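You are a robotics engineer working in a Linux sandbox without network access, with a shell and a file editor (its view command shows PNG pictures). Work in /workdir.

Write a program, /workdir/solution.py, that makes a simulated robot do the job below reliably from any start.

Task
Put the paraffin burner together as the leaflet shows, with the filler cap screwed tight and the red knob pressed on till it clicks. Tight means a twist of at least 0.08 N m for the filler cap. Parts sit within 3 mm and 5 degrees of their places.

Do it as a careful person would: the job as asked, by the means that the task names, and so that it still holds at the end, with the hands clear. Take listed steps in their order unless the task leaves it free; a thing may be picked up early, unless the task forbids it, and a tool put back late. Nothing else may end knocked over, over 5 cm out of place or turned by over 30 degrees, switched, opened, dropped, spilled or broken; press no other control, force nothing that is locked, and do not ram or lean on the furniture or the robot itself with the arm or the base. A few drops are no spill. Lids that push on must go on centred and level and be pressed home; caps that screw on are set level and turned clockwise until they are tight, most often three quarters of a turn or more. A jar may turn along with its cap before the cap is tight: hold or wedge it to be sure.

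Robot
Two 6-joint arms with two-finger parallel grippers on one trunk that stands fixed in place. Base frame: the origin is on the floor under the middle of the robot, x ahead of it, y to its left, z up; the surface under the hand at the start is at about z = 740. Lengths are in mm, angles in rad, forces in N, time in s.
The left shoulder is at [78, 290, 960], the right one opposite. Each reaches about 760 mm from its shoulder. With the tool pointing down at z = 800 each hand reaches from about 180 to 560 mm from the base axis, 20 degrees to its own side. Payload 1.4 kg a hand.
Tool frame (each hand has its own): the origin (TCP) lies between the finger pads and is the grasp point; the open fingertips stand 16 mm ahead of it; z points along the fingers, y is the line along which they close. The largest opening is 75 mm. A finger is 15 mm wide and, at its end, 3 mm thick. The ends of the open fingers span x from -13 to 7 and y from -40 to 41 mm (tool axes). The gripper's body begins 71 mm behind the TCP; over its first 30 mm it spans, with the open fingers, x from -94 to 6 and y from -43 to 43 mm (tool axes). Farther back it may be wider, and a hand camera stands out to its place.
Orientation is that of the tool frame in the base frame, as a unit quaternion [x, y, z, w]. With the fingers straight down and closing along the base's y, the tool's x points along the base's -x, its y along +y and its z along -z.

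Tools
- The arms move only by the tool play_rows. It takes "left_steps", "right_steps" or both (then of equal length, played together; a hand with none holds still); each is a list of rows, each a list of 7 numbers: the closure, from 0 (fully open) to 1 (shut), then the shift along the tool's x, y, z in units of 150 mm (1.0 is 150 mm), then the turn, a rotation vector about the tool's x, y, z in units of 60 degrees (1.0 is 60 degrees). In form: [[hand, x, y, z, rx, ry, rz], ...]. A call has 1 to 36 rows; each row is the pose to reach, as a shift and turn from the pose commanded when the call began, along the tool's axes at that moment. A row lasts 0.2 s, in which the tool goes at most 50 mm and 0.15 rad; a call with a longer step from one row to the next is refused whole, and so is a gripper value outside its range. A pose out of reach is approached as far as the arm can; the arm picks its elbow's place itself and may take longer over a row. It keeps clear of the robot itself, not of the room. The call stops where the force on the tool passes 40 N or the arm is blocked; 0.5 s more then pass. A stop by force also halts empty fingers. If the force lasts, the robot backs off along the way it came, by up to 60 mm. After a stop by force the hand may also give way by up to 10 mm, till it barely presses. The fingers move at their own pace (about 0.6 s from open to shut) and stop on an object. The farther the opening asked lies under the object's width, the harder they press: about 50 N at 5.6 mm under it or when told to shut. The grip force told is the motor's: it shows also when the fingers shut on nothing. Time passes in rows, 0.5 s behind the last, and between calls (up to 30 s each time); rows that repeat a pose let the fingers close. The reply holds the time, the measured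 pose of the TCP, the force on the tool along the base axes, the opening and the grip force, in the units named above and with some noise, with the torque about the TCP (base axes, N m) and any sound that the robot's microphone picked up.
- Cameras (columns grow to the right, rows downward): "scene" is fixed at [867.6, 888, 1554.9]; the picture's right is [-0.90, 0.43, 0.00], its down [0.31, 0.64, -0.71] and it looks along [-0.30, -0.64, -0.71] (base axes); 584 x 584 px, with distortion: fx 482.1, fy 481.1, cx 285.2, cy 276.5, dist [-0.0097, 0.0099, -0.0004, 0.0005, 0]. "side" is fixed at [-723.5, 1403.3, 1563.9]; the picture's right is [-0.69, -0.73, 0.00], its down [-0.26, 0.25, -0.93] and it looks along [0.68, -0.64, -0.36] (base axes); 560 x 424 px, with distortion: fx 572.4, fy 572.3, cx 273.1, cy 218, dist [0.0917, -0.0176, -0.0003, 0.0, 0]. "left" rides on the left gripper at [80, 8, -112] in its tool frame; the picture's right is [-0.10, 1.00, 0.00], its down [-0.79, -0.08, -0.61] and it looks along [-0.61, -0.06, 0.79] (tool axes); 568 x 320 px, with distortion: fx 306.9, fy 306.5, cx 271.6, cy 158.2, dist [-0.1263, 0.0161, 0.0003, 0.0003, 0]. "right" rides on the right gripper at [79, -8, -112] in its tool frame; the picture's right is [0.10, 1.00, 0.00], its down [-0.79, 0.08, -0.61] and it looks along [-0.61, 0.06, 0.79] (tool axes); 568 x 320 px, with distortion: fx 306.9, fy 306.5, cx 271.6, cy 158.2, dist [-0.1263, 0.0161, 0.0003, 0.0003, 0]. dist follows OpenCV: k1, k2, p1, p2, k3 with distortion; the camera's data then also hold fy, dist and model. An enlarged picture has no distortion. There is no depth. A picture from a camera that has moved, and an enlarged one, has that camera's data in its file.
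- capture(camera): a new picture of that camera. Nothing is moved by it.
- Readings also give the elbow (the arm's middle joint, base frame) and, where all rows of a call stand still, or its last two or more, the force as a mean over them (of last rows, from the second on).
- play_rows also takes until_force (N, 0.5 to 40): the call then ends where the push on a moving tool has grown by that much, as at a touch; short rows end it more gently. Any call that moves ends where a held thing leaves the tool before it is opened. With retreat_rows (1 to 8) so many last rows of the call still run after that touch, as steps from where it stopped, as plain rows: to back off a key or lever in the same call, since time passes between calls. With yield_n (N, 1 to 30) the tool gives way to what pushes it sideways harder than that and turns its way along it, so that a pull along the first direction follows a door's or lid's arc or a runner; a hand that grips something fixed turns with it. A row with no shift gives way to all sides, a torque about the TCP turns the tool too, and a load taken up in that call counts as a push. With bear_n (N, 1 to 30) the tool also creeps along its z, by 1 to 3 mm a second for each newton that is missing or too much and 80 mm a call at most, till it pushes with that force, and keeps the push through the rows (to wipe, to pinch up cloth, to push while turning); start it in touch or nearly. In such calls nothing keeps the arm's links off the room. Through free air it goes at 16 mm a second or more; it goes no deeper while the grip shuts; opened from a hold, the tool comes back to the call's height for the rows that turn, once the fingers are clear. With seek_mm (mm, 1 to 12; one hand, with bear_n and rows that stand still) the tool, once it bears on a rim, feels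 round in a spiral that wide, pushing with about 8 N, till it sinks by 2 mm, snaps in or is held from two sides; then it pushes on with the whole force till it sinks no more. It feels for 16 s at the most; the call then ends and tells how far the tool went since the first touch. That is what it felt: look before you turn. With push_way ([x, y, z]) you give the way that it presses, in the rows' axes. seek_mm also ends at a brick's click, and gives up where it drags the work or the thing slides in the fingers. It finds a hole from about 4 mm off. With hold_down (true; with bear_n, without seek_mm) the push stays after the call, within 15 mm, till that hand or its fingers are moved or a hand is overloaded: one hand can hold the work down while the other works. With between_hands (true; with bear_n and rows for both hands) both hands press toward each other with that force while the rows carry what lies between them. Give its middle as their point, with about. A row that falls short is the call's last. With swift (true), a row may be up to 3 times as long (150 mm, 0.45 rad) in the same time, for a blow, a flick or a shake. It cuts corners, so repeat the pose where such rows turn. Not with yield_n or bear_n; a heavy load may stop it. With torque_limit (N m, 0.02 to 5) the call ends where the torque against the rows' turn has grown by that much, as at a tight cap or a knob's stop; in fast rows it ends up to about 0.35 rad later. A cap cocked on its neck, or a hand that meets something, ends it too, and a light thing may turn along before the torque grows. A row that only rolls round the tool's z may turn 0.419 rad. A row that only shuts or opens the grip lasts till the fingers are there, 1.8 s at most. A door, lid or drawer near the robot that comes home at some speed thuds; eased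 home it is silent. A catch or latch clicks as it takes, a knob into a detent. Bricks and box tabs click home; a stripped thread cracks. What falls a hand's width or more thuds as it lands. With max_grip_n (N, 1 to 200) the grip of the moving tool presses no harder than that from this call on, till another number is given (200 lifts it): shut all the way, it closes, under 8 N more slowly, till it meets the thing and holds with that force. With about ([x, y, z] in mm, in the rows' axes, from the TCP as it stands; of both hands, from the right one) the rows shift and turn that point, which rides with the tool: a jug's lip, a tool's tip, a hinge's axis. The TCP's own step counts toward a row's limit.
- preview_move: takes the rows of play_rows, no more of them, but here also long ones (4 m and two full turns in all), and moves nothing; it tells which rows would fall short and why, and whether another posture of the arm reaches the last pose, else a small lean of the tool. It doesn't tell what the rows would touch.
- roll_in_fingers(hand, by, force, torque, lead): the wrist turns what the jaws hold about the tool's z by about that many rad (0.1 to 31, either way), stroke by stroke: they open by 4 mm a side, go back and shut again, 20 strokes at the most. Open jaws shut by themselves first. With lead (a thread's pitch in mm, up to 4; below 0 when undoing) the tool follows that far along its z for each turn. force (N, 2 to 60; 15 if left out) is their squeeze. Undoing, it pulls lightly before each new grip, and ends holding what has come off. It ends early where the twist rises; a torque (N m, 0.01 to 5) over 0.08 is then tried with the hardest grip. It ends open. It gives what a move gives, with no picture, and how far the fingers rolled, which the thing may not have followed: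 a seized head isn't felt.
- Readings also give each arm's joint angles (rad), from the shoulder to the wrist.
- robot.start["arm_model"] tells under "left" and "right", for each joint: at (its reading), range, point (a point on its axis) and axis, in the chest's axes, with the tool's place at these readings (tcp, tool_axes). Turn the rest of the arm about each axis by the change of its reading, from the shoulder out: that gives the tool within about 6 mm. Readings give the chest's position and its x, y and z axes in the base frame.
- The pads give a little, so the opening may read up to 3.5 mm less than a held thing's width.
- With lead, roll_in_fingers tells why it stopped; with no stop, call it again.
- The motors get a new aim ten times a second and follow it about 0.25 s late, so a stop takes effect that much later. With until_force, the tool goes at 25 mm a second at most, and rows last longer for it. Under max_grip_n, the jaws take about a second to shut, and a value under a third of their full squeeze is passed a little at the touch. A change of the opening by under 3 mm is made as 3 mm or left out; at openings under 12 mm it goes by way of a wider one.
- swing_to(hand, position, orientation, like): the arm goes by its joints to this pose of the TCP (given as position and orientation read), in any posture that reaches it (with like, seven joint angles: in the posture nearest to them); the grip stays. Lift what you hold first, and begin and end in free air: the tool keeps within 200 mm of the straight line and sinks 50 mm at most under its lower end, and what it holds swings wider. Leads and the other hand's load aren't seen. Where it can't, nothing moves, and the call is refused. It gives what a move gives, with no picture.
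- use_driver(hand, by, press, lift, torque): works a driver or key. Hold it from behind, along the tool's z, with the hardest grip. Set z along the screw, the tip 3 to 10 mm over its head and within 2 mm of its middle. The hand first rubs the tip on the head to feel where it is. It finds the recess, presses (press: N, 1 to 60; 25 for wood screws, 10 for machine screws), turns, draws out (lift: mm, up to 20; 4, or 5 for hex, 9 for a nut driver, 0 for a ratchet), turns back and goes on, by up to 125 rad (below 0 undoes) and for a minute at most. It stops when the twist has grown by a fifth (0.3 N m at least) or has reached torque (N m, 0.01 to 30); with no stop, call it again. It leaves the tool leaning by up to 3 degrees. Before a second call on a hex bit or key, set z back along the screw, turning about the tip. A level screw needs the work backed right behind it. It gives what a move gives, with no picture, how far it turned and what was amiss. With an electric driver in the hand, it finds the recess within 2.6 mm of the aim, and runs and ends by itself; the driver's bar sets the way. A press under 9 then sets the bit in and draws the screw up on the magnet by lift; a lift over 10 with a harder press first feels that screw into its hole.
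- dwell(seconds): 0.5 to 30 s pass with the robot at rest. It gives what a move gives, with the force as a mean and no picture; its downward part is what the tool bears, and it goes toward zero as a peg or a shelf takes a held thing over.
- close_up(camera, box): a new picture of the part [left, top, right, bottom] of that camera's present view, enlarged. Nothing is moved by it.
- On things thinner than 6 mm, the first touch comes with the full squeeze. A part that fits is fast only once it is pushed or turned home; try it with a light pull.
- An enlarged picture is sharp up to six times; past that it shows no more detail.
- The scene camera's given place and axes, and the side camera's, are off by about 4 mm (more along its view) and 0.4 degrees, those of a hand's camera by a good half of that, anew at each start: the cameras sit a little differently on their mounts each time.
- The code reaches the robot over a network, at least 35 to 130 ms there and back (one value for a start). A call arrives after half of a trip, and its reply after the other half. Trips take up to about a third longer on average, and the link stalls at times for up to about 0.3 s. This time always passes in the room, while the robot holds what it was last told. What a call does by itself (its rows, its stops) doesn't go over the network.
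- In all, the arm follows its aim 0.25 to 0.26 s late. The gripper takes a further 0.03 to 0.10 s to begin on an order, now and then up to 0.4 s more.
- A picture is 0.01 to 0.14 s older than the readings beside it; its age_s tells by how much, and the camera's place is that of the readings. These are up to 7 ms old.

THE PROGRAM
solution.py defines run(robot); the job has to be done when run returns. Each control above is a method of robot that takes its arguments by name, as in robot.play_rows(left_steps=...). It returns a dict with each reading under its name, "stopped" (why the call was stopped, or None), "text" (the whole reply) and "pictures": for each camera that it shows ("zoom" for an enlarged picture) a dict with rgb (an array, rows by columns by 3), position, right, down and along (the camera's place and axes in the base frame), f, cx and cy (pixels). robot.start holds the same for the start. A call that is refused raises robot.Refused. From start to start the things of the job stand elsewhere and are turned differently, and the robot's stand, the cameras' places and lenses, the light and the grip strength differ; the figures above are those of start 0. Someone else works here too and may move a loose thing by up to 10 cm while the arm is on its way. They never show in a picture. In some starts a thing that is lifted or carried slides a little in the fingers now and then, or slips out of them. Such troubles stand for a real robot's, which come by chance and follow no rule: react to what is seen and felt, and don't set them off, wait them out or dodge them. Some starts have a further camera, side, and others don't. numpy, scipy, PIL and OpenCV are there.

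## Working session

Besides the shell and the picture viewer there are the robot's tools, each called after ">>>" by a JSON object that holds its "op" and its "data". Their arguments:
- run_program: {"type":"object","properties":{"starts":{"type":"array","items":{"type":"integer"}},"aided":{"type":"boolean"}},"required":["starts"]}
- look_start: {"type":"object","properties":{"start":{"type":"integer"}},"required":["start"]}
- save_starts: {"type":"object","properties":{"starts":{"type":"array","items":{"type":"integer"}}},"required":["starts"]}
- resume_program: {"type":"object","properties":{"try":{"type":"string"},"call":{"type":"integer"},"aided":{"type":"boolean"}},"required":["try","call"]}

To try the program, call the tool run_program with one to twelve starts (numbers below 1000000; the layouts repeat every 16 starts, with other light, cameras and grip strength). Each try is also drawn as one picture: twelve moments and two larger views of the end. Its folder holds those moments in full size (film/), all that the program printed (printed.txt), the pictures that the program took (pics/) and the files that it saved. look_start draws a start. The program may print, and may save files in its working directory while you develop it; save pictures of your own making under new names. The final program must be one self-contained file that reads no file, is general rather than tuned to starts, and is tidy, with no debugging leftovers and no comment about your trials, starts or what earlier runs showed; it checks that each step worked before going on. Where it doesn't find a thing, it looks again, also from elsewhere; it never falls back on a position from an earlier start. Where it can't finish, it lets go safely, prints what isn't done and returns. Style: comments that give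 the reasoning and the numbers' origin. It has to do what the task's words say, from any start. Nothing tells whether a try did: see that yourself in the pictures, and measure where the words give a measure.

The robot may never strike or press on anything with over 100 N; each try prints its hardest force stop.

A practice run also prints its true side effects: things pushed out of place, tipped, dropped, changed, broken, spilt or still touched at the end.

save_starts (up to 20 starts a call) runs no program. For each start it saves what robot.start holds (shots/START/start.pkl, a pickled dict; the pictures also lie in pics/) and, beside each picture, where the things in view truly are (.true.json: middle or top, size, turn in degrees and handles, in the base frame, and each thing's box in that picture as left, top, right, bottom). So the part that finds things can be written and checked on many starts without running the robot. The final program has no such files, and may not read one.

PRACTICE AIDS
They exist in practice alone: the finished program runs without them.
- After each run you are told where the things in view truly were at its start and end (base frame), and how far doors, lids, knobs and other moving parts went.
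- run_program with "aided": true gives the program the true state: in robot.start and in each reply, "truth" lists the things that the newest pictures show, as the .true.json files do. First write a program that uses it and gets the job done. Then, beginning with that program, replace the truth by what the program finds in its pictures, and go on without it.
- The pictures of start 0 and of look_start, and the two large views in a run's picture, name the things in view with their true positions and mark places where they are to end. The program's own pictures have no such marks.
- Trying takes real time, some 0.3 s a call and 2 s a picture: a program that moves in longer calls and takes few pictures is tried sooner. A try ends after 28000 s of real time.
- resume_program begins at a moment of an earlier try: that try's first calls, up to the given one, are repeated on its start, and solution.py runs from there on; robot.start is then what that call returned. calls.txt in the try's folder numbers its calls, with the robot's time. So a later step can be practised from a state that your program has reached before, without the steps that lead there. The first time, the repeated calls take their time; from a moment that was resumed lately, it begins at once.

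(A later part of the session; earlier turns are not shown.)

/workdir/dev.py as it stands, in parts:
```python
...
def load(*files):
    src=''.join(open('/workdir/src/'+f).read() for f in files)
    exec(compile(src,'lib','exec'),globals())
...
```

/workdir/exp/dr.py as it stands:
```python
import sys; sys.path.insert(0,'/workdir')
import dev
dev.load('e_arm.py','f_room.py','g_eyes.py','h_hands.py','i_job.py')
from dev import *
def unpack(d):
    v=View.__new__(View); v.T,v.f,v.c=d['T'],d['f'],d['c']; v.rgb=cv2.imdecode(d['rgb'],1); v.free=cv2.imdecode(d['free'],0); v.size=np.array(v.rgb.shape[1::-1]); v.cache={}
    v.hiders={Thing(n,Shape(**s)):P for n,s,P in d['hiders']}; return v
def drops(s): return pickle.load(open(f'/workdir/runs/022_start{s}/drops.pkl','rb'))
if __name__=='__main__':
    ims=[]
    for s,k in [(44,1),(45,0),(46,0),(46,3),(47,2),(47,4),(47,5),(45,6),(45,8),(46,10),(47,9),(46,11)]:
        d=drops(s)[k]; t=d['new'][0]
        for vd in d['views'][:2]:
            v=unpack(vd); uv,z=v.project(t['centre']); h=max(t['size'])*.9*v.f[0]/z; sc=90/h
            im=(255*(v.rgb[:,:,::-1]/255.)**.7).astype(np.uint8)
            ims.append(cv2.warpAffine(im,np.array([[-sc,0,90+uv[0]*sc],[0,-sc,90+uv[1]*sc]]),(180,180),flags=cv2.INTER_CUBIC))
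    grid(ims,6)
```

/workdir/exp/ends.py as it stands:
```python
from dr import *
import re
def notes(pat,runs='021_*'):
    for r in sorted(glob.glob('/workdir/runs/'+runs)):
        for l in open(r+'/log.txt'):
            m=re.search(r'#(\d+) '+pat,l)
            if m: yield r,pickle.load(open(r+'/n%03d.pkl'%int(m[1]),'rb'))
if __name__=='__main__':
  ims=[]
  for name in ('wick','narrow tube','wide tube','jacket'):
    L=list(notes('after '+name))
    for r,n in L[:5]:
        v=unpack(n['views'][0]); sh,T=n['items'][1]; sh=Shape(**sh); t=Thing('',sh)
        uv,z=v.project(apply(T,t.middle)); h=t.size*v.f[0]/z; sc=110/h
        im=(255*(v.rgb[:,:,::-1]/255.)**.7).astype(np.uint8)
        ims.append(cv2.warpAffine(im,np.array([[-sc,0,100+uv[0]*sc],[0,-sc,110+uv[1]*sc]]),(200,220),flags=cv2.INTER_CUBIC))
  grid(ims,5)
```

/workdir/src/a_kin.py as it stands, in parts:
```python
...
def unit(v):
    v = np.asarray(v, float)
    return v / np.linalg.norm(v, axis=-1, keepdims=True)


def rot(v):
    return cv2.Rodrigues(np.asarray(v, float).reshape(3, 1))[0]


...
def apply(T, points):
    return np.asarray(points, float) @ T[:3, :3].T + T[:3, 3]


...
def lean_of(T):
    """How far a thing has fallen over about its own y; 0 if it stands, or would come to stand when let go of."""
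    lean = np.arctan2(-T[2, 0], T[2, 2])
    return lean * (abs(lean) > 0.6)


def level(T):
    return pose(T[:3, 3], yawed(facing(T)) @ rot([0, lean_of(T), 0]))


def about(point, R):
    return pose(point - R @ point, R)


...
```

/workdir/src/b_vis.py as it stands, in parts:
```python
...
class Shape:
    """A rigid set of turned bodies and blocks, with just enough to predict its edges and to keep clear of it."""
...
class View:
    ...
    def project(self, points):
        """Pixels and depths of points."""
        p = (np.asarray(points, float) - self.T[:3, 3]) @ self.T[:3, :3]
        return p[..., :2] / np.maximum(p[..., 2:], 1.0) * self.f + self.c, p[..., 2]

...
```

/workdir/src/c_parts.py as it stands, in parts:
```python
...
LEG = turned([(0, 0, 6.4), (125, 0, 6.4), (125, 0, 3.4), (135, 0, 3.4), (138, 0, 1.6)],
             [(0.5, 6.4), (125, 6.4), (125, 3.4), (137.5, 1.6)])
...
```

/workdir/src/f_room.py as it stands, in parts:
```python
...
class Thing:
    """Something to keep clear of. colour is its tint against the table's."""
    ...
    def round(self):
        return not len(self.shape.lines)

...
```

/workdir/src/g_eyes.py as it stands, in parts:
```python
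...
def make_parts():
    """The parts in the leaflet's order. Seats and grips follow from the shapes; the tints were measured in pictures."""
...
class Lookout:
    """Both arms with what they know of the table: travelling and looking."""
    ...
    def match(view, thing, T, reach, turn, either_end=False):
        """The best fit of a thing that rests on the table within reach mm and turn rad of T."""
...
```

View /workdir/v/a.png

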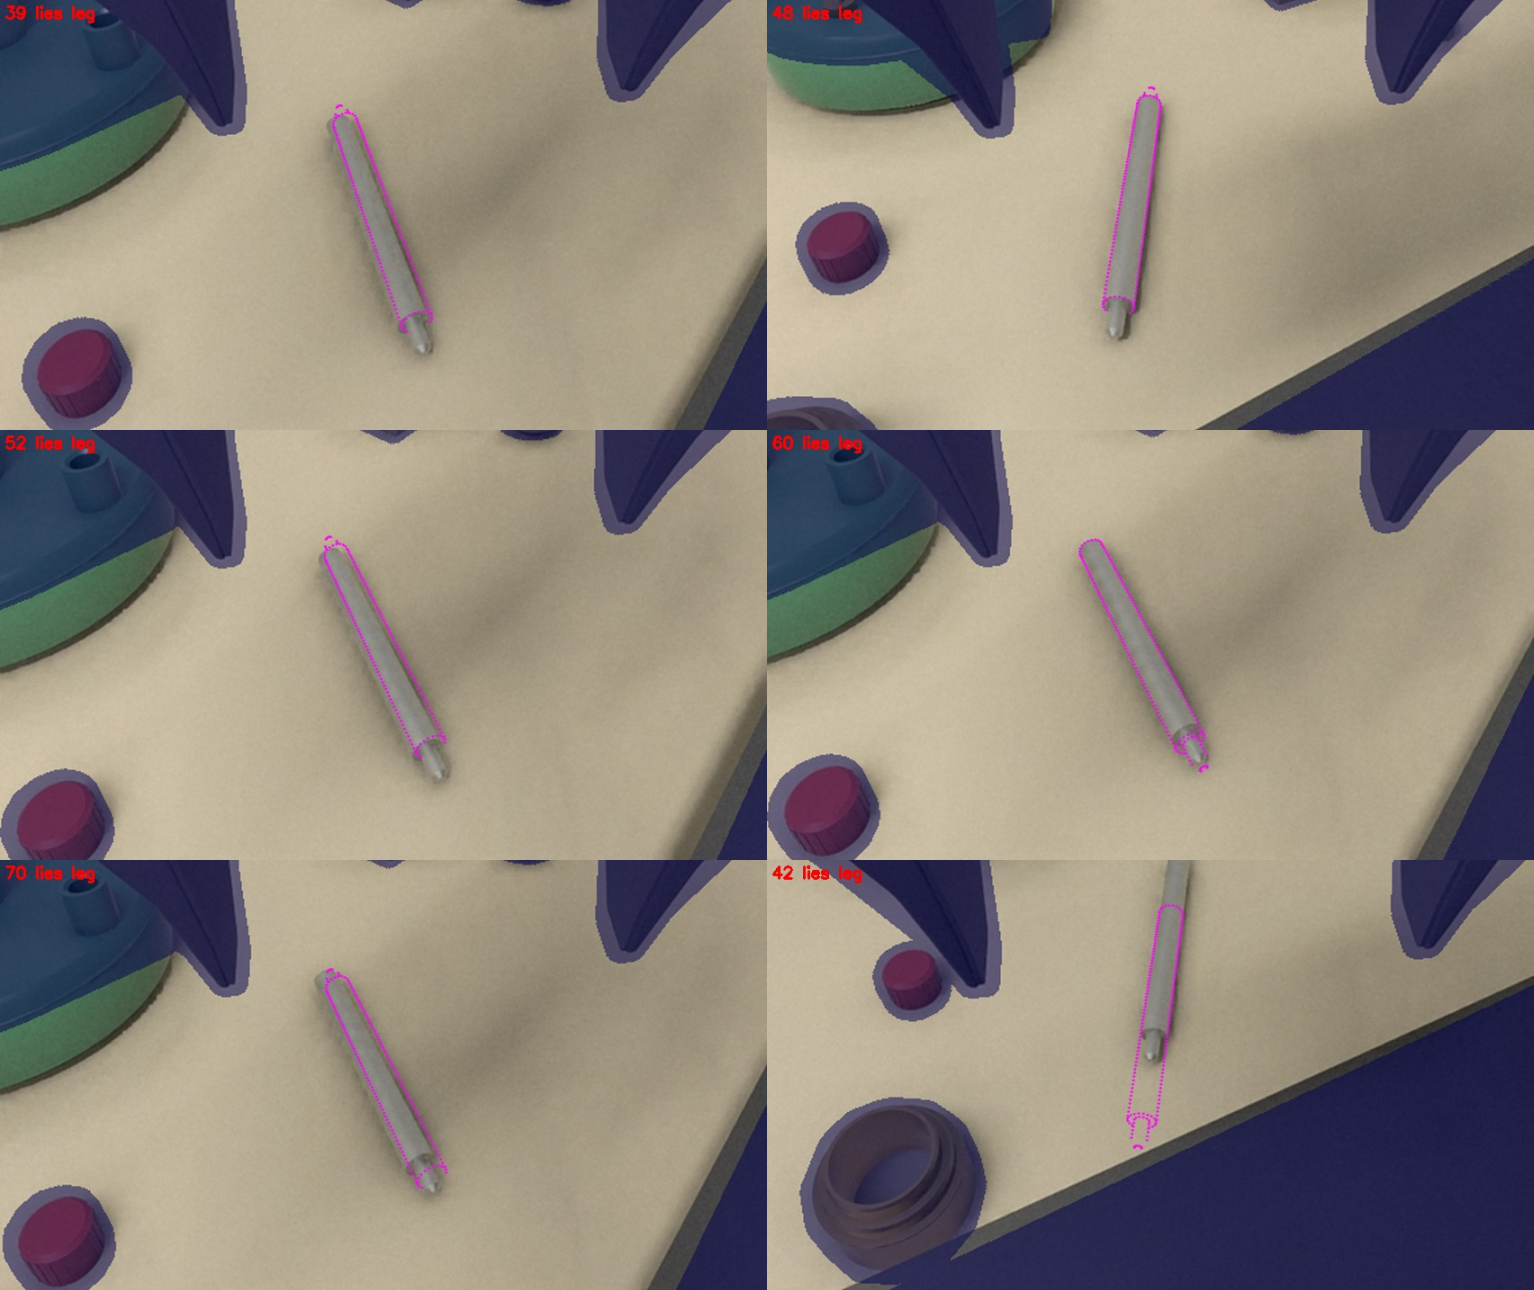

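```bash
cd /workdir && cat exp/weak.py exp/base.py | head -70; grep -H -E "ends leg" runs/*/log.txt | cut -c1-150 | awk 'NR%2==1'
```

```text
from ends import *
parts={p.name:p for p in make_parts()}
for r,n in notes('ends ','02[1-7]_*'):
    sup,sc=n['rest'][:2]
    part=parts[n['tag'][5:]]; T=level(n['items'][0][1])
    if len(sc)>1 and abs(np.mean(sup)-max(sc))>abs(np.mean(sup)-min(sc)) and part.name!='wick': continue
    f=[Lookout.match(unpack(v),part,T,5,.06) for v in n['views']]
    print(r[-11:].replace('_start',':'),part.name[:6],int(np.degrees(lean_of(T))),' '.join('%02d/%02d'%(100*x.support,100*x.weakest) for x in f),flush=True)

import pickle, time
np.set_printoptions(precision=2,suppress=True,linewidth=200)
LOG=[]
class XArm:
    def __init__(s,robot,name):
        s.robot=robot; s.name=name; s.chain=Chain(1 if name=='left' else -1)
        s.read(robot.start); s.cmd=s.T.copy(); s.grip=0.
    def read(s,r):
        n=s.name
        s.T=pose(r[n+'_position'],Rotation.from_quat(r[n+'_orientation']).as_matrix())
        s.q=np.delete(np.array(r[n+'_joint angles']),2); s.r=r
    def play(s,poses,grip=None,**kw):
        if grip is not None: s.grip=grip
        rows=[]
        for P in poses:
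            D=inv(s.cmd)@P
            rows.append([float(s.grip)]+[float(x) for x in D[:3,3]/150]+[float(x) for x in rotvec(D[:3,:3])/(np.pi/3)])
        r=s.robot.play_rows(**{s.name+'_steps':rows},**kw)
        s.cmd=poses[-1].copy(); s.read(r)
        if r['stopped']: print('STOP',r['stopped'])
        LOG.append(dict(kind='move',arm=s.name,cmd=s.cmd.copy(),r={k:v for k,v in r.items() if k!='pictures'}))
        return r
    def line(s,T,step=30,hold=0,**kw):
        w=rotvec(s.cmd[:3,:3].T@T[:3,:3]); d=T[:3,3]-s.cmd[:3,3]
        n=int(max(np.linalg.norm(d)/step,np.linalg.norm(w)/0.1))+1
        P=[pose(s.cmd[:3,3]+d*k/n,s.cmd[:3,:3]@rot(w*k/n)) for k in range(1,n+1)]+[T]*hold
        while P:
            r=s.play(P[:36],**kw); P=P[36:]
        return r
    def err(s,T=None):
        T=s.cmd if T is None else T
        return np.r_[s.T[:3,3]-T[:3,3],np.degrees(rotvec(s.T[:3,:3]@T[:3,:3].T))]
    def shot(s,box=None,cam=None,tag=None):
        cam=cam or s.name
        r=s.robot.capture(camera=cam) if box is None else s.robot.close_up(camera=cam,box=[float(b) for b in box])
        p=r['pictures'][cam if box is None else 'zoom']
        LOG.append(dict(kind='pic',arm=s.name,cam=cam,pic=p,T=s.T.copy(),q=s.q.copy(),cmd=s.cmd.copy(),tag=tag,r={k:v for k,v in r.items() if k!='pictures'}))
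        return p
def truth(robot,name):
    return [t for t in robot.start['truth'] if name in t['name']]
def proj(c,X):
    d=np.asarray(X)-c['position']; z=d@c['along']
    return np.array([c['cx']+c['f']*d@c['right']/z,c['cy']+c['f']*d@c['down']/z]),z
def save(): pickle.dump(LOG,open('log.pkl','wb'))
runs/023_start60/log.txt:[ 1650|1629  557] #98 ends leg [0.48 0.11 0.24] [0.28]
runs/023_start60/log.txt:[ 1654|1641  566] #101 ends leg [0.16] [0.35 0.16]
runs/023_start60/log.txt:[ 1669|1658  575] #104 ends leg [0.84] [0.84 0.84]
runs/023_start61/log.txt:[ 2174|2472  995] #116 ends leg [0.32 0.05 0.07] [0.15 0.15]
runs/023_start61/log.txt:[ 2213|2505 1008] #121 ends leg [0.45 0.32 0.4 ] [0.37 0.39]
runs/023_start61/log.txt:[ 2355|2637 1061] #129 ends leg [0.41 0.13 0.39] [0.34 0.31]
runs/023_start62/log.txt:[ 2219|2178  711] #114 ends leg [0.38 0.28 0.33] [0.33 0.3 ]
runs/023_start62/log.txt:[ 2357|2340  774] #121 ends leg [0.67 0.1  0.07] [0.28]
runs/023_start62/log.txt:[ 2377|2357  780] #124 ends leg [0.65 0.72 0.2 ] [0.59 0.52]
runs/023_start63/log.txt:[ 1748|1699  560] #96 ends leg [0.6  0.06 0.29] [0.32]
runs/023_start63/log.txt:[ 1778|1724  568] #99 ends leg [0.45 0.4  0.38] [0.45 0.41]
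runs/023_start63/log.txt:[ 1951|1890  633] #108 ends leg [0.44 0.3  0.54] [0.43 0.4 ]
runs/023_start63/log.txt:[ 2043|2284  928] #112 ends leg [0.83 0.55 0.51] [0.63]
runs/023_start63/log.txt:[ 2192|2824 1375] #119 ends leg [0.4 0.4 0.4] [0.44 0.4 ]
runs/024_start56/log.txt:[  466| 586  203] #34 ends leg [0.57 0.32 0.21] [0.4  0.37]
runs/024_start56/log.txt:[  478| 603  211] #37 ends leg [0.44] [0.48 0.44]
runs/024_start56/log.txt:[  574|1093  499] #42 ends leg [0.42] [0.49 0.42]
runs/024_start56/log.txt:[  636|1160  520] #48 ends leg [0.93 0.37 0.37] [0.58 0.55]
runs/024_start56/log.txt:[  847|1397  605] #61 ends leg [0.45 0.3  0.13] [0.39 0.29]
runs/024_start56/log.txt:[  973|1821  896] #67 ends leg [0.58 0.14 0.2 ] [0.33 0.31]
runs/024_start56/log.txt:[ 1165|2424 1367] #76 ends leg [0.56 0.2  0.18] [0.3  0.31]
runs/024_start56/log.txt:[ 1345|3156 1964] #85 ends leg [0.54 0.2  0.2 ] [0.33 0.31]
runs/024_start56/log.txt:[ 1391|3196 1980] #90 ends leg [0.45 0.17 0.41] [0.38 0.34]
runs/024_start56/log.txt:[ 1602|3408 2069] #105 ends leg [0.44 0.42 0.41] [0.45 0.42]
runs/024_start56/log.txt:[ 1898|4421 2874] #119 ends leg [0.44 0.15 0.43] [0.36 0.34]
runs/024_start56/log.txt:[ 1934|4449 2882] #122 ends leg [0.4  0.37 0.45] [0.45 0.41]
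runs/024_start56/log.txt:[ 2155|5199 3488] #132 ends leg [0.43 0.16 0.42] [0.36 0.34]
runs/024_start58/log.txt:[  482| 612  210] #35 ends leg [0.46] [0.54 0.46]
runs/024_start58/log.txt:[  735| 898  285] #50 ends leg [0.7  0.75 0.2 ] [0.44 0.55]
runs/024_start59/log.txt:[  453| 589  202] #34 ends leg [0.68] [0.82 0.68]
runs/024_start59/log.txt:[  638| 830  281] #48 ends leg [0.58 0.31 0.43] [0.49 0.44]
runs/024_start59/log.txt:[  772|1356  615] #58 ends leg [0.44] [0.53 0.44]
runs/024_start59/log.txt:[  931|1550  678] #67 ends leg [0.61 0.67 0.44] [0.54 0.57]
runs/024_start62/log.txt:[  444| 543  188] #32 ends leg [0.6  0.22 0.45] [0.46 0.42]
runs/024_start62/log.txt:[  489| 589  205] #38 ends leg [0.46 0.13 0.14] [0.35 0.24]
runs/024_start62/log.txt:[  596|1149  547] #43 ends leg [0.48 0.44 0.42] [0.48 0.45]
runs/024_start62/log.txt:[  791|1886 1071] #53 ends leg [0.53 0.53 0.41] [0.49 0.45]
runs/024_start62/log.txt:[  818|1908 1076] #56 ends leg [0.67 0.1  0.05] [0.27]
runs/024_start62/log.txt:[ 1011|2664 1692] #64 ends leg [0.54 0.45 0.37] [0.5  0.46]
runs/024_start62/log.txt:[ 1206|2875 1775] #76 ends leg [0.46 0.35 0.26] [0.41 0.36]
runs/024_start62/log.txt:[ 1306|3267 2101] #81 ends leg [0.6  0.25 0.18] [0.37 0.34]
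runs/024_start62/log.txt:[ 1324|3285 2109] #84 ends leg [0.54 0.26 0.27] [0.38 0.36]
runs/024_start62/log.txt:[ 1346|3310 2120] #87 ends leg [0.62 0.67 0.66] [0.75 0.65]
runs/024_start62/log.txt:[ 1524|3496 2195] #96 ends leg [0.53 0.52 0.35] [0.55 0.47]
runs/027_start77/log.txt:[  797|1228  719] #47 ends leg [0.44 0.38 0.41] [0.44 0.41]
runs/027_start77/log.txt:[ 1024|1631  979] #59 ends leg [0.5  0.19 0.06] [0.3 0. ]
runs/027_start78/log.txt:[  417| 422  158] #29 ends leg [0.6  0.37 0.68] [0.65 0.55]
runs/027_start78/log.txt:[  688| 659  209] #42 ends leg [0.3  0.53 0.25] [0.37 0.  ]
runs/027_start78/log.txt:[  826| 800  255] #50 ends leg [0.36 0.7  0.63] [0.81 0.56]
runs/027_start79/log.txt:[  446| 444  159] #30 ends leg [0.47 0.56 0.52] [0.64 0.52]
runs/027_start79/log.txt:[  808| 946  409] #51 ends leg [0.43 0.41 0.38] [0.44 0.41]
runs/030_start11/log.txt:[  595| 524  177] #44 ends leg [0.46 0.5  0.15] [0. 0.]
runs/030_start11/log.txt:[  706| 786  371] #50 ends leg [0.63 0.62 0.58] [0.79 0.  ]
runs/030_start11/log.txt:[  994|1181  629] #66 ends leg [0.46 0.44 0.35] [0. 0.]
runs/030_start11/log.txt:[ 1166|1557  924] #73 ends leg [0.46 0.43 0.4 ] [0. 0.]
runs/030_start11/log.txt:[ 1409|2048 1300] #84 ends leg [0.5  0.48 0.42] [0. 0.]
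runs/030_start11/log.txt:[ 1456|2081 1310] #89 ends leg [0.45 0.43 0.4 ] [0. 0.]
runs/030_start11/log.txt:[ 1675|2382 1508] #97 ends leg [0.82 0.8  0.71] [0.77 0.  ]
```

```bash
cd /workdir && cat exp/ends.py | head -40; cat > exp/pin.py <<'EOF'
from ends import *
leg=[p for p in make_parts() if p.name=='leg'][0]
seen=set(); ims=[]
for r,n in notes('ends leg','0[23][0-9]_*'):
    key=(r,n['views'][0]['T'].tobytes())
    if key in seen: continue
    seen.add(key)
    T=level(n['items'][0][1])
    if not lean_of(T): continue
    views=[unpack(v) for v in n['views']]
    T=level(Lookout.match(views[0],leg,T,8,.06).T)
    poses=[T,T@about(leg.middle,rot([0,np.pi,0]))]
    fits=[[Lookout.match(v,leg,P,15,.06) for v in views] for P in poses]
    w=[np.mean([f.weakest for f in e]) for e in fits]
    if max(w)<0.04: continue
    print(len(ims),r[-11:].replace('_start',':'),' | '.join(' '.join('%02d/%02d/%3d'%(100*x.support,100*x.weakest,x.count) for x in f) for f in fits),'mean',np.round([np.mean([f.support for f in e]) for e in fits],2),'sum',np.round([np.mean([f.support*f.count for f in e]) for e in fits]),np.round([np.mean([(f.support-.3)*f.count for f in e]) for e in fits]),flush=True)
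    v=views[0]; im=v.rgb[:,:,::-1].copy(); uv=v.project(apply(fits[0][0].T,[[0,0,69],[0,0,150]]))[0]
    cv2.circle(im,tuple(uv[1].astype(int).tolist()),3,(0,0,255),-1)
    im=cv2.getRectSubPix(im,(260,260),tuple(map(float,uv[0]))); cv2.putText(im,str(len(ims)),(5,20),0,.6,(0,0,255),2); ims.append(im)
    pickle.dump((n,T),open('/tmp/pin%02d.pkl'%(len(ims)-1),'wb'))
while len(ims)%6: ims.append(0*ims[0])
cv2.imwrite('/workdir/v/a.png',np.vstack([np.hstack(ims[k:k+6]) for k in range(0,len(ims),6)]))
EOF
cd exp && time python3 pin.py
```

```text
from dr import *
import re
def notes(pat,runs='021_*'):
    for r in sorted(glob.glob('/workdir/runs/'+runs)):
        for l in open(r+'/log.txt'):
            m=re.search(r'#(\d+) '+pat,l)
            if m: yield r,pickle.load(open(r+'/n%03d.pkl'%int(m[1]),'rb'))
if __name__=='__main__':
  ims=[]
  for name in ('wick','narrow tube','wide tube','jacket'):
    L=list(notes('after '+name))
    for r,n in L[:5]:
        v=unpack(n['views'][0]); sh,T=n['items'][1]; sh=Shape(**sh); t=Thing('',sh)
        uv,z=v.project(apply(T,t.middle)); h=t.size*v.f[0]/z; sc=110/h
        im=(255*(v.rgb[:,:,::-1]/255.)**.7).astype(np.uint8)
        ims.append(cv2.warpAffine(im,np.array([[-sc,0,100+uv[0]*sc],[0,-sc,110+uv[1]*sc]]),(200,220),flags=cv2.INTER_CUBIC))
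  grid(ims,5)
0 023:62 46/16/168 80/09/168 80/29/162 | 34/13/188 37/00/168 59/01/180 mean [0.69 0.44] sum [115.  79.] [65. 25.]
1 023:63 44/12/137 47/16/ 52 58/01/ 95 | 41/08/ 86 53/15/ 45 00/00/  0 mean [0.5  0.32] sum [47. 20.] [19.  7.]
2 023:63 45/17/163 44/12/163 43/02/163 | 40/03/179 39/02/181 40/03/181 mean [0.44 0.4 ] sum [72. 72.] [23. 18.]
3 024:56 50/21/188 40/00/160 52/21/178 | 46/05/168 38/02/180 44/07/168 mean [0.48 0.43] sum [84. 74.] [32. 22.]
4 024:58 72/12/168 42/16/161 20/02/181 | 68/07/168 77/26/180 76/26/165 mean [0.45 0.74] sum [ 76. 127.] [25. 76.]
5 024:59 45/02/161 50/01/168 42/08/ 98 | 30/12/171 75/07/188 43/05/ 88 mean [0.46 0.5 ] sum [66. 78.] [24. 33.]
6 024:62 61/00/ 71 26/06/165 50/06/163 | 59/00/ 72 27/07/167 44/01/165 mean [0.46 0.44] sum [56. 54.] [17. 13.]
7 024:62 79/02/162 76/05/ 84 75/01/ 86 | 69/00/184 66/09/100 65/08/101 mean [0.77 0.68] sum [86. 87.] [53. 49.]
8 024:62 59/09/161 35/04/163 39/16/161 | 54/12/182 33/03/180 36/03/179 mean [0.45 0.41] sum [72. 75.] [24. 21.]
9 027:77 46/07/166 42/11/166 43/03/168 | 43/03/181 39/05/181 42/02/181 mean [0.44 0.42] sum [74. 76.] [24. 22.]
10 027:77 57/03/158 53/02/158 09/01/158 | 51/00/184 47/12/184 08/01/183 mean [0.4  0.36] sum [63. 66.] [16. 11.]
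11 027:78 72/24/161 41/00/163 41/10/163 | 66/15/180 44/05/180 40/05/180 mean [0.52 0.5 ] sum [84. 91.] [35. 37.]
12 027:78 40/04/168 80/26/168 85/44/162 | 38/04/173 41/05/168 71/23/180 mean [0.69 0.51] sum [114.  89.] [64. 37.]
13 027:79 53/19/161 79/21/164 68/10/164 | 45/07/182 68/15/182 61/12/180 mean [0.67 0.58] sum [109. 106.] [61. 51.]Traceback (most recent call last):
  File "/workdir/exp/pin.py", line 4, in <module>
    for r,n in notes('ends leg','0[23][0-9]_*'):
               ~~~~~^^^^^^^^^^^^^^^^^^^^^^^^^^^
  File "/workdir/exp/ends.py", line 5, in notes
    for l in open(r+'/log.txt'):
             ~~~~^^^^^^^^^^^^^^
FileNotFoundError: [Errno 2] No such file or directory: '/workdir/runs/028_start154/log.txt'

real	0m47.161s
user	0m47.066s
sys	0m0.200s
```

View /workdir/v/a.png

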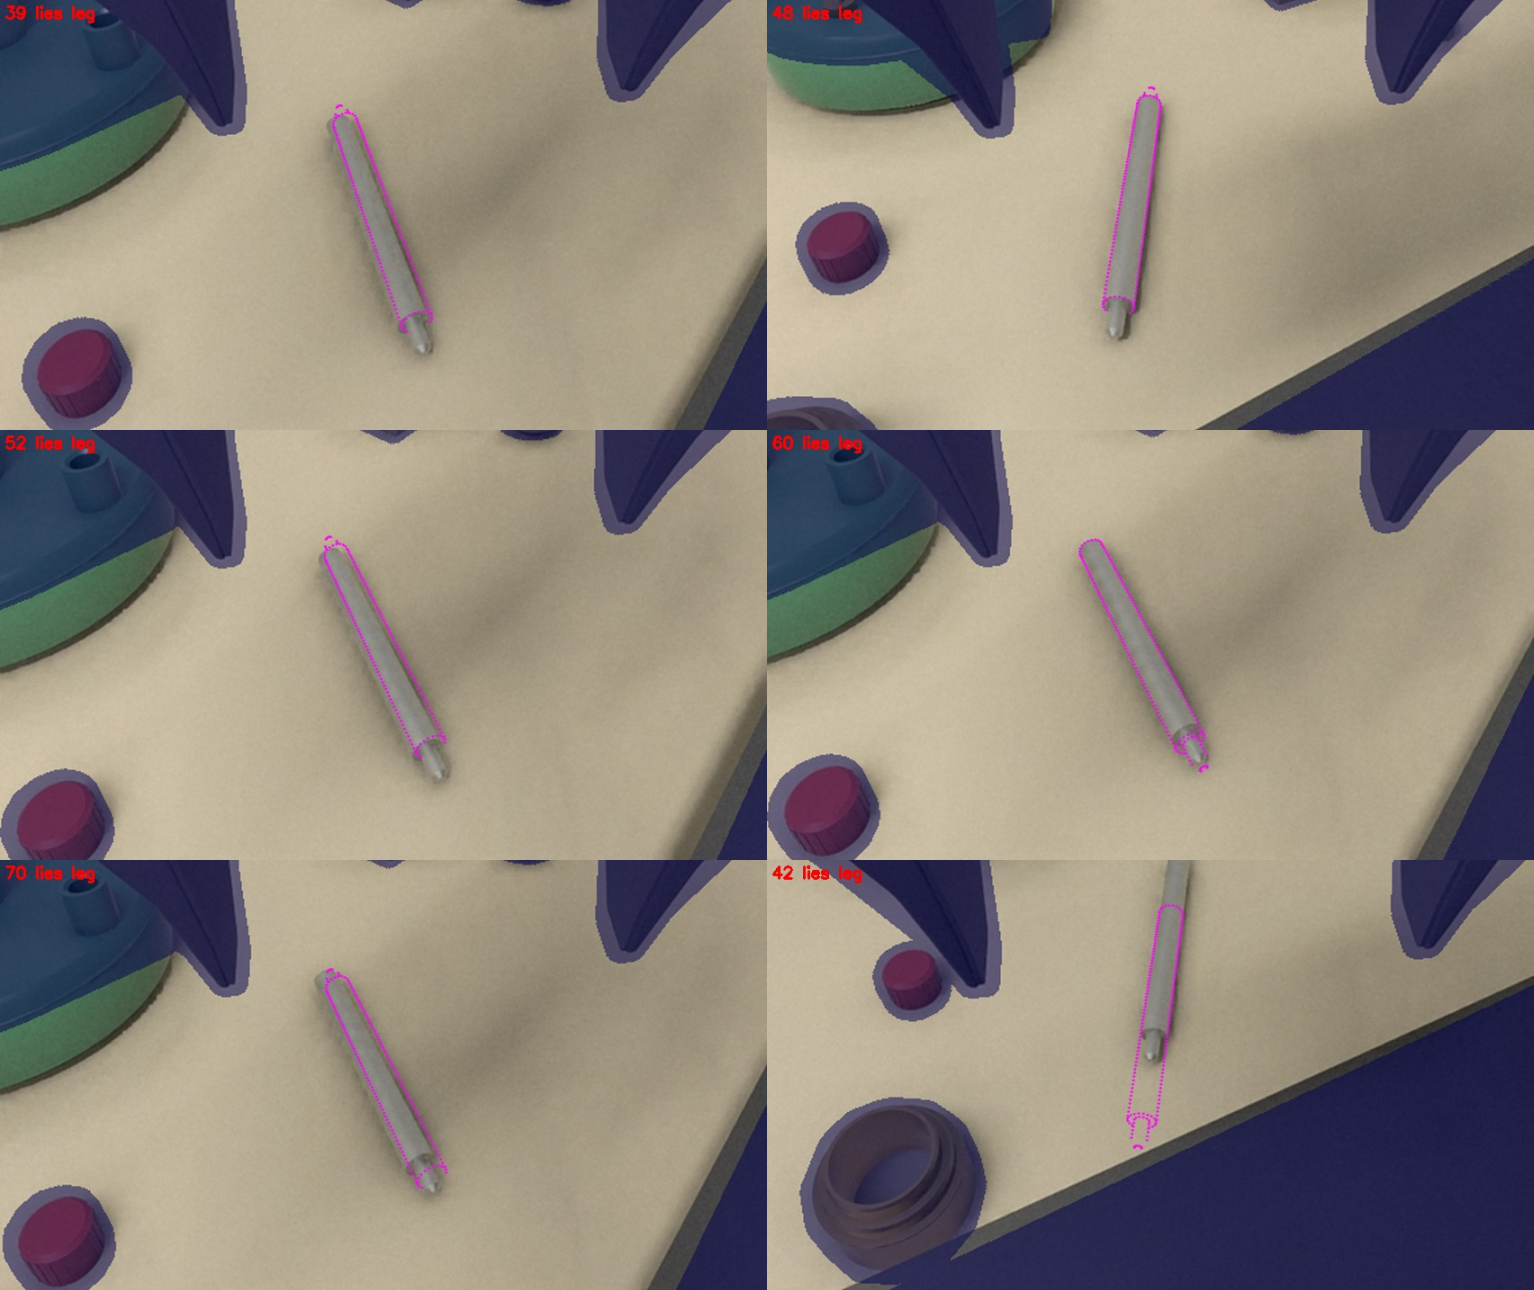

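```bash
cd /workdir/exp && sed -i "s#for l in open(r+'/log.txt'):#for l in open(r+'/log.txt') if glob.glob(r+'/log.txt') else []:#" ends.py && python3 pin.py | tail -4
```

```text
12 027:78 40/04/168 80/26/168 85/44/162 | 38/04/173 41/05/168 71/23/180 mean [0.69 0.51] sum [114.  89.] [64. 37.]
13 027:79 53/19/161 79/21/164 68/10/164 | 45/07/182 68/15/182 61/12/180 mean [0.67 0.58] sum [109. 106.] [61. 51.]
14 030:11 85/47/161 80/27/165 23/06/165 | 81/41/180 79/15/180 74/17/179 mean [0.63 0.79] sum [103. 141.] [54. 87.]
15 030:11 81/52/161 82/22/162 65/00/158 | 78/47/182 79/23/180 72/23/179 mean [0.76 0.77] sum [122. 138.] [74. 84.]
```

View /workdir/v/a.png

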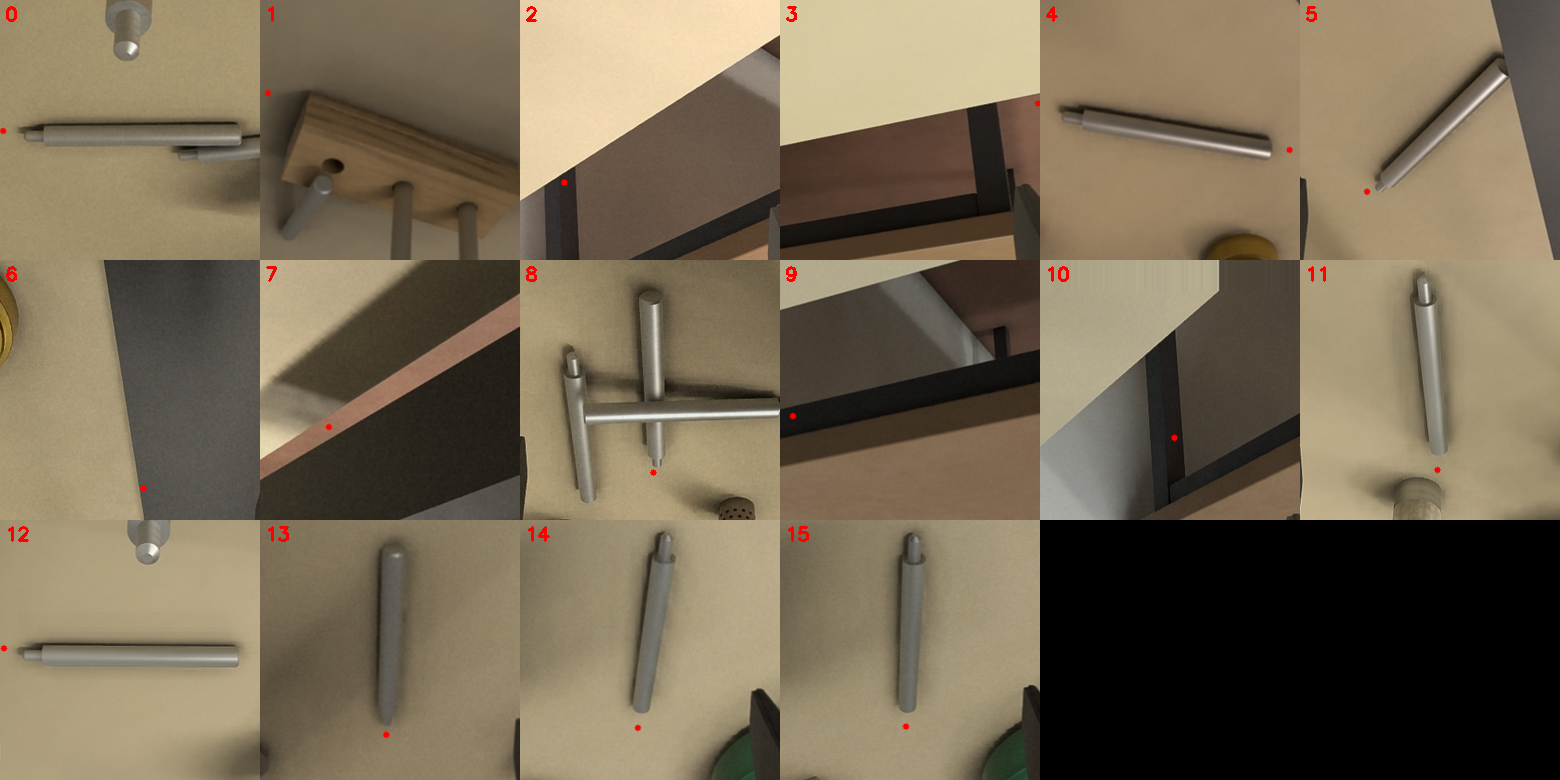

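```bash
cd /workdir/exp && cat > pin2.py <<'EOF'
from ends import *
leg=[p for p in make_parts() if p.name=='leg'][0]
TRUE={0:0,4:1,5:0,8:0,11:1,12:0,13:0,14:1,15:1}
for L in (6,15):
  ENDS=Shape(LEG.rings,LEG.circles,[(0,0,6.4,.5,L),(0,0,6.4,125-L,124.5),(0,0,3.4,125.5,134.5)],solids=LEG.solids)
  ends=Thing('ends',ENDS)
  print('L',L)
  for k in sorted(range(16),key=lambda k:k not in TRUE):
    n,T=pickle.load(open('/tmp/pin%02d.pkl'%k,'rb')); views=[unpack(v) for v in n['views']]
    poses=[T,T@about(leg.middle,rot([0,np.pi,0]))][::-1 if TRUE.get(k) else 1]
    fits=[[Lookout.match(v,ends,P,15,.06) for v in views] for P in poses]
    print('%2d'%k,'real ' if k in TRUE else 'false',' | '.join(' '.join('%02d/%02d/%2d'%(100*x.support,100*x.weakest,x.count) for x in f) for f in fits),'mean',np.round([np.mean([f.support for f in e]) for e in fits],2),'sum',np.round([np.mean([f.support*f.count for f in e]) for e in fits]),np.round([np.mean([(f.support-.3)*f.count for f in e]) for e in fits]),flush=True)
EOF
python3 pin2.py
```

```text
L 6
 0 real  56/27/54 48/12/54 59/31/48 | 52/20/74 28/03/54 28/11/66 mean [0.55 0.36] sum [28. 24.] [13.  5.]
 4 real  34/05/54 49/33/66 50/25/51 | 46/14/54 38/14/47 24/01/67 mean [0.45 0.36] sum [26. 20.] [9. 3.]
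 5 real  43/20/31 45/17/52 00/00/ 0 | 43/22/56 50/24/74 00/00/ 0 mean [0.3  0.31] sum [12. 21.] [4. 8.]
 8 real  49/27/47 44/12/49 45/15/48 | 37/02/66 37/16/66 27/02/66 mean [0.46 0.34] sum [22. 23.] [8. 3.]
11 real  52/39/66 34/14/66 29/08/66 | 57/40/46 28/08/49 29/12/50 mean [0.39 0.38] sum [26. 18.] [6. 4.]
12 real  58/16/54 56/21/54 37/20/49 | 32/08/57 24/03/54 25/04/66 mean [0.51 0.27] sum [27. 16.] [11. -2.]
13 real  36/22/46 45/18/50 37/11/50 | 20/00/67 35/24/68 24/17/66 mean [0.4  0.27] sum [19. 18.] [ 5. -2.]
14 real  58/38/66 49/24/66 35/12/65 | 63/40/46 27/09/51 22/15/51 mean [0.48 0.38] sum [32. 18.] [12.  3.]
15 real  58/46/68 39/05/66 47/10/65 | 60/48/47 28/13/50 28/08/52 mean [0.48 0.39] sum [32. 19.] [12.  4.]
 1 false 37/10/59 31/08/41 28/02/34 | 36/07/41 00/00/ 0 21/05/44 mean [0.32 0.19] sum [15.  8.] [ 1. -0.]
 2 false 32/17/49 25/08/49 28/17/49 | 20/02/67 17/03/67 21/06/67 mean [0.29 0.2 ] sum [14. 13.] [-0. -7.]
 3 false 46/10/74 18/00/51 56/04/64 | 32/10/54 18/02/66 32/04/54 mean [0.4  0.28] sum [27. 16.] [ 8. -2.]
 6 false 00/00/ 0 21/00/48 33/04/48 | 00/00/ 0 16/00/61 21/02/66 mean [0.19 0.13] sum [9. 8.] [-1. -5.]
 7 false 39/02/48 00/00/ 0 00/00/ 0 | 27/01/69 23/07/55 23/05/54 mean [0.13 0.25] sum [ 6. 15.] [ 1. -3.]
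 9 false 25/03/52 20/01/52 18/03/52 | 23/02/67 21/07/66 21/05/66 mean [0.22 0.22] sum [11. 15.] [-4. -5.]
10 false 26/01/44 26/01/44 14/01/44 | 22/01/70 20/02/64 10/02/69 mean [0.23 0.18] sum [10. 12.] [-3. -8.]
L 15
 0 real  58/23/74 58/10/74 64/30/68 | 59/21/94 30/15/74 28/12/86 mean [0.61 0.4 ] sum [43. 34.] [22.  9.]
 4 real  47/05/74 58/30/86 59/24/71 | 52/12/74 37/13/67 43/17/86 mean [0.55 0.44] sum [42. 34.] [19. 11.]
 5 real  66/32/67 46/16/72 42/21/38 | 58/30/75 56/23/94 00/00/ 0 mean [0.52 0.38] sum [31. 32.] [14. 15.]
 8 real  52/09/67 31/02/69 44/09/68 | 34/01/86 49/15/86 25/06/86 mean [0.43 0.37] sum [29. 32.] [9. 6.]
11 real  52/40/86 35/08/86 34/08/86 | 56/46/66 29/00/70 30/10/69 mean [0.41 0.39] sum [35. 26.] [9. 6.]
12 real  66/17/74 60/27/74 37/30/69 | 29/09/77 32/11/74 48/24/86 mean [0.55 0.37] sum [40. 29.] [18.  6.]
13 real  40/20/66 57/23/70 49/04/70 | 24/09/87 43/22/87 37/13/86 mean [0.5  0.35] sum [34. 31.] [14.  5.]
14 real  65/41/86 59/22/86 35/04/85 | 70/44/67 59/27/71 26/07/71 mean [0.53 0.52] sum [46. 36.] [20. 15.]
15 real  63/46/88 58/24/86 55/12/85 | 64/48/67 60/21/70 53/16/71 mean [0.59 0.6 ] sum [51. 41.] [25. 21.]
 1 false 36/09/76 36/13/43 41/00/48 | 45/05/38 47/00/30 45/00/34 mean [0.38 0.46] sum [21. 16.] [4. 6.]
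 2 false 37/17/69 33/12/69 35/20/69 | 26/00/85 17/02/87 27/02/82 mean [0.35 0.24] sum [24. 20.] [ 4. -5.]
 3 false 49/19/94 26/00/71 55/18/84 | 39/05/74 25/02/86 37/06/74 mean [0.44 0.34] sum [37. 26.] [12.  3.]
 6 false 00/00/ 0 22/00/68 45/06/69 | 00/00/ 0 18/00/81 27/01/74 mean [0.23 0.15] sum [16. 12.] [ 2. -4.]
 7 false 55/02/68 54/06/39 51/04/39 | 41/00/89 41/08/54 41/07/54 mean [0.54 0.42] sum [26. 27.] [12.  8.]
 9 false 33/06/72 31/03/72 35/05/72 | 28/07/87 26/03/87 31/08/87 mean [0.34 0.29] sum [24. 25.] [ 3. -1.]
10 false 39/02/64 34/01/64 12/00/64 | 25/00/90 26/08/85 09/02/89 mean [0.29 0.21] sum [18. 18.] [-1. -8.]
```

```bash
cd /workdir/exp && cat > pin3.py <<'EOF'
from ends import *
leg=[p for p in make_parts() if p.name=='leg'][0]
TRUE={0:0,4:1,5:0,8:0,11:1,12:0,13:0,14:1,15:1}
rows=[]; out=[]
for k in TRUE:
    n,T=pickle.load(open('/tmp/pin%02d.pkl'%k,'rb')); views=[unpack(v) for v in n['views']]
    P=[T,T@about(leg.middle,rot([0,np.pi,0]))][TRUE[k]]
    row=[]
    for v in views:
        f=Lookout.match(v,leg,P,8,.06); F=f.T
        across=unit(np.cross(F[:3,2],v.T[:3,3]-F[:3,3]))
        s,t=np.meshgrid(np.arange(-30,170,.4),np.arange(-16,16,.4))
        uv=v.project(F[:3,3]+s[...,None]*F[:3,2]+t[...,None]*across)[0].astype(np.float32)
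        im=cv2.remap(v.rgb,uv,None,cv2.INTER_CUBIC); L=np.log(cv2.GaussianBlur(im,(0,0),1.5)+10.)
        c=L[...,2]-L[...,0]; c=np.clip(100+400*(c-np.median(c[[0,-1]])),0,255).astype(np.uint8)
        im=(255*(im[...,::-1]/255.)**.7).astype(np.uint8)
        for a in (24,56): im[a,75:388:8]=(255,0,255)
        cv2.putText(im,'%d %.2f'%(k,f.support),(0,14),0,.5,(0,0,255),1)
        row.append(np.vstack([im,np.dstack([c]*3)]))
    rows.append(np.hstack(row))
cv2.imwrite('/workdir/v/a.png',np.vstack(rows))
EOF
python3 pin3.py
```

```text
(no output)
```

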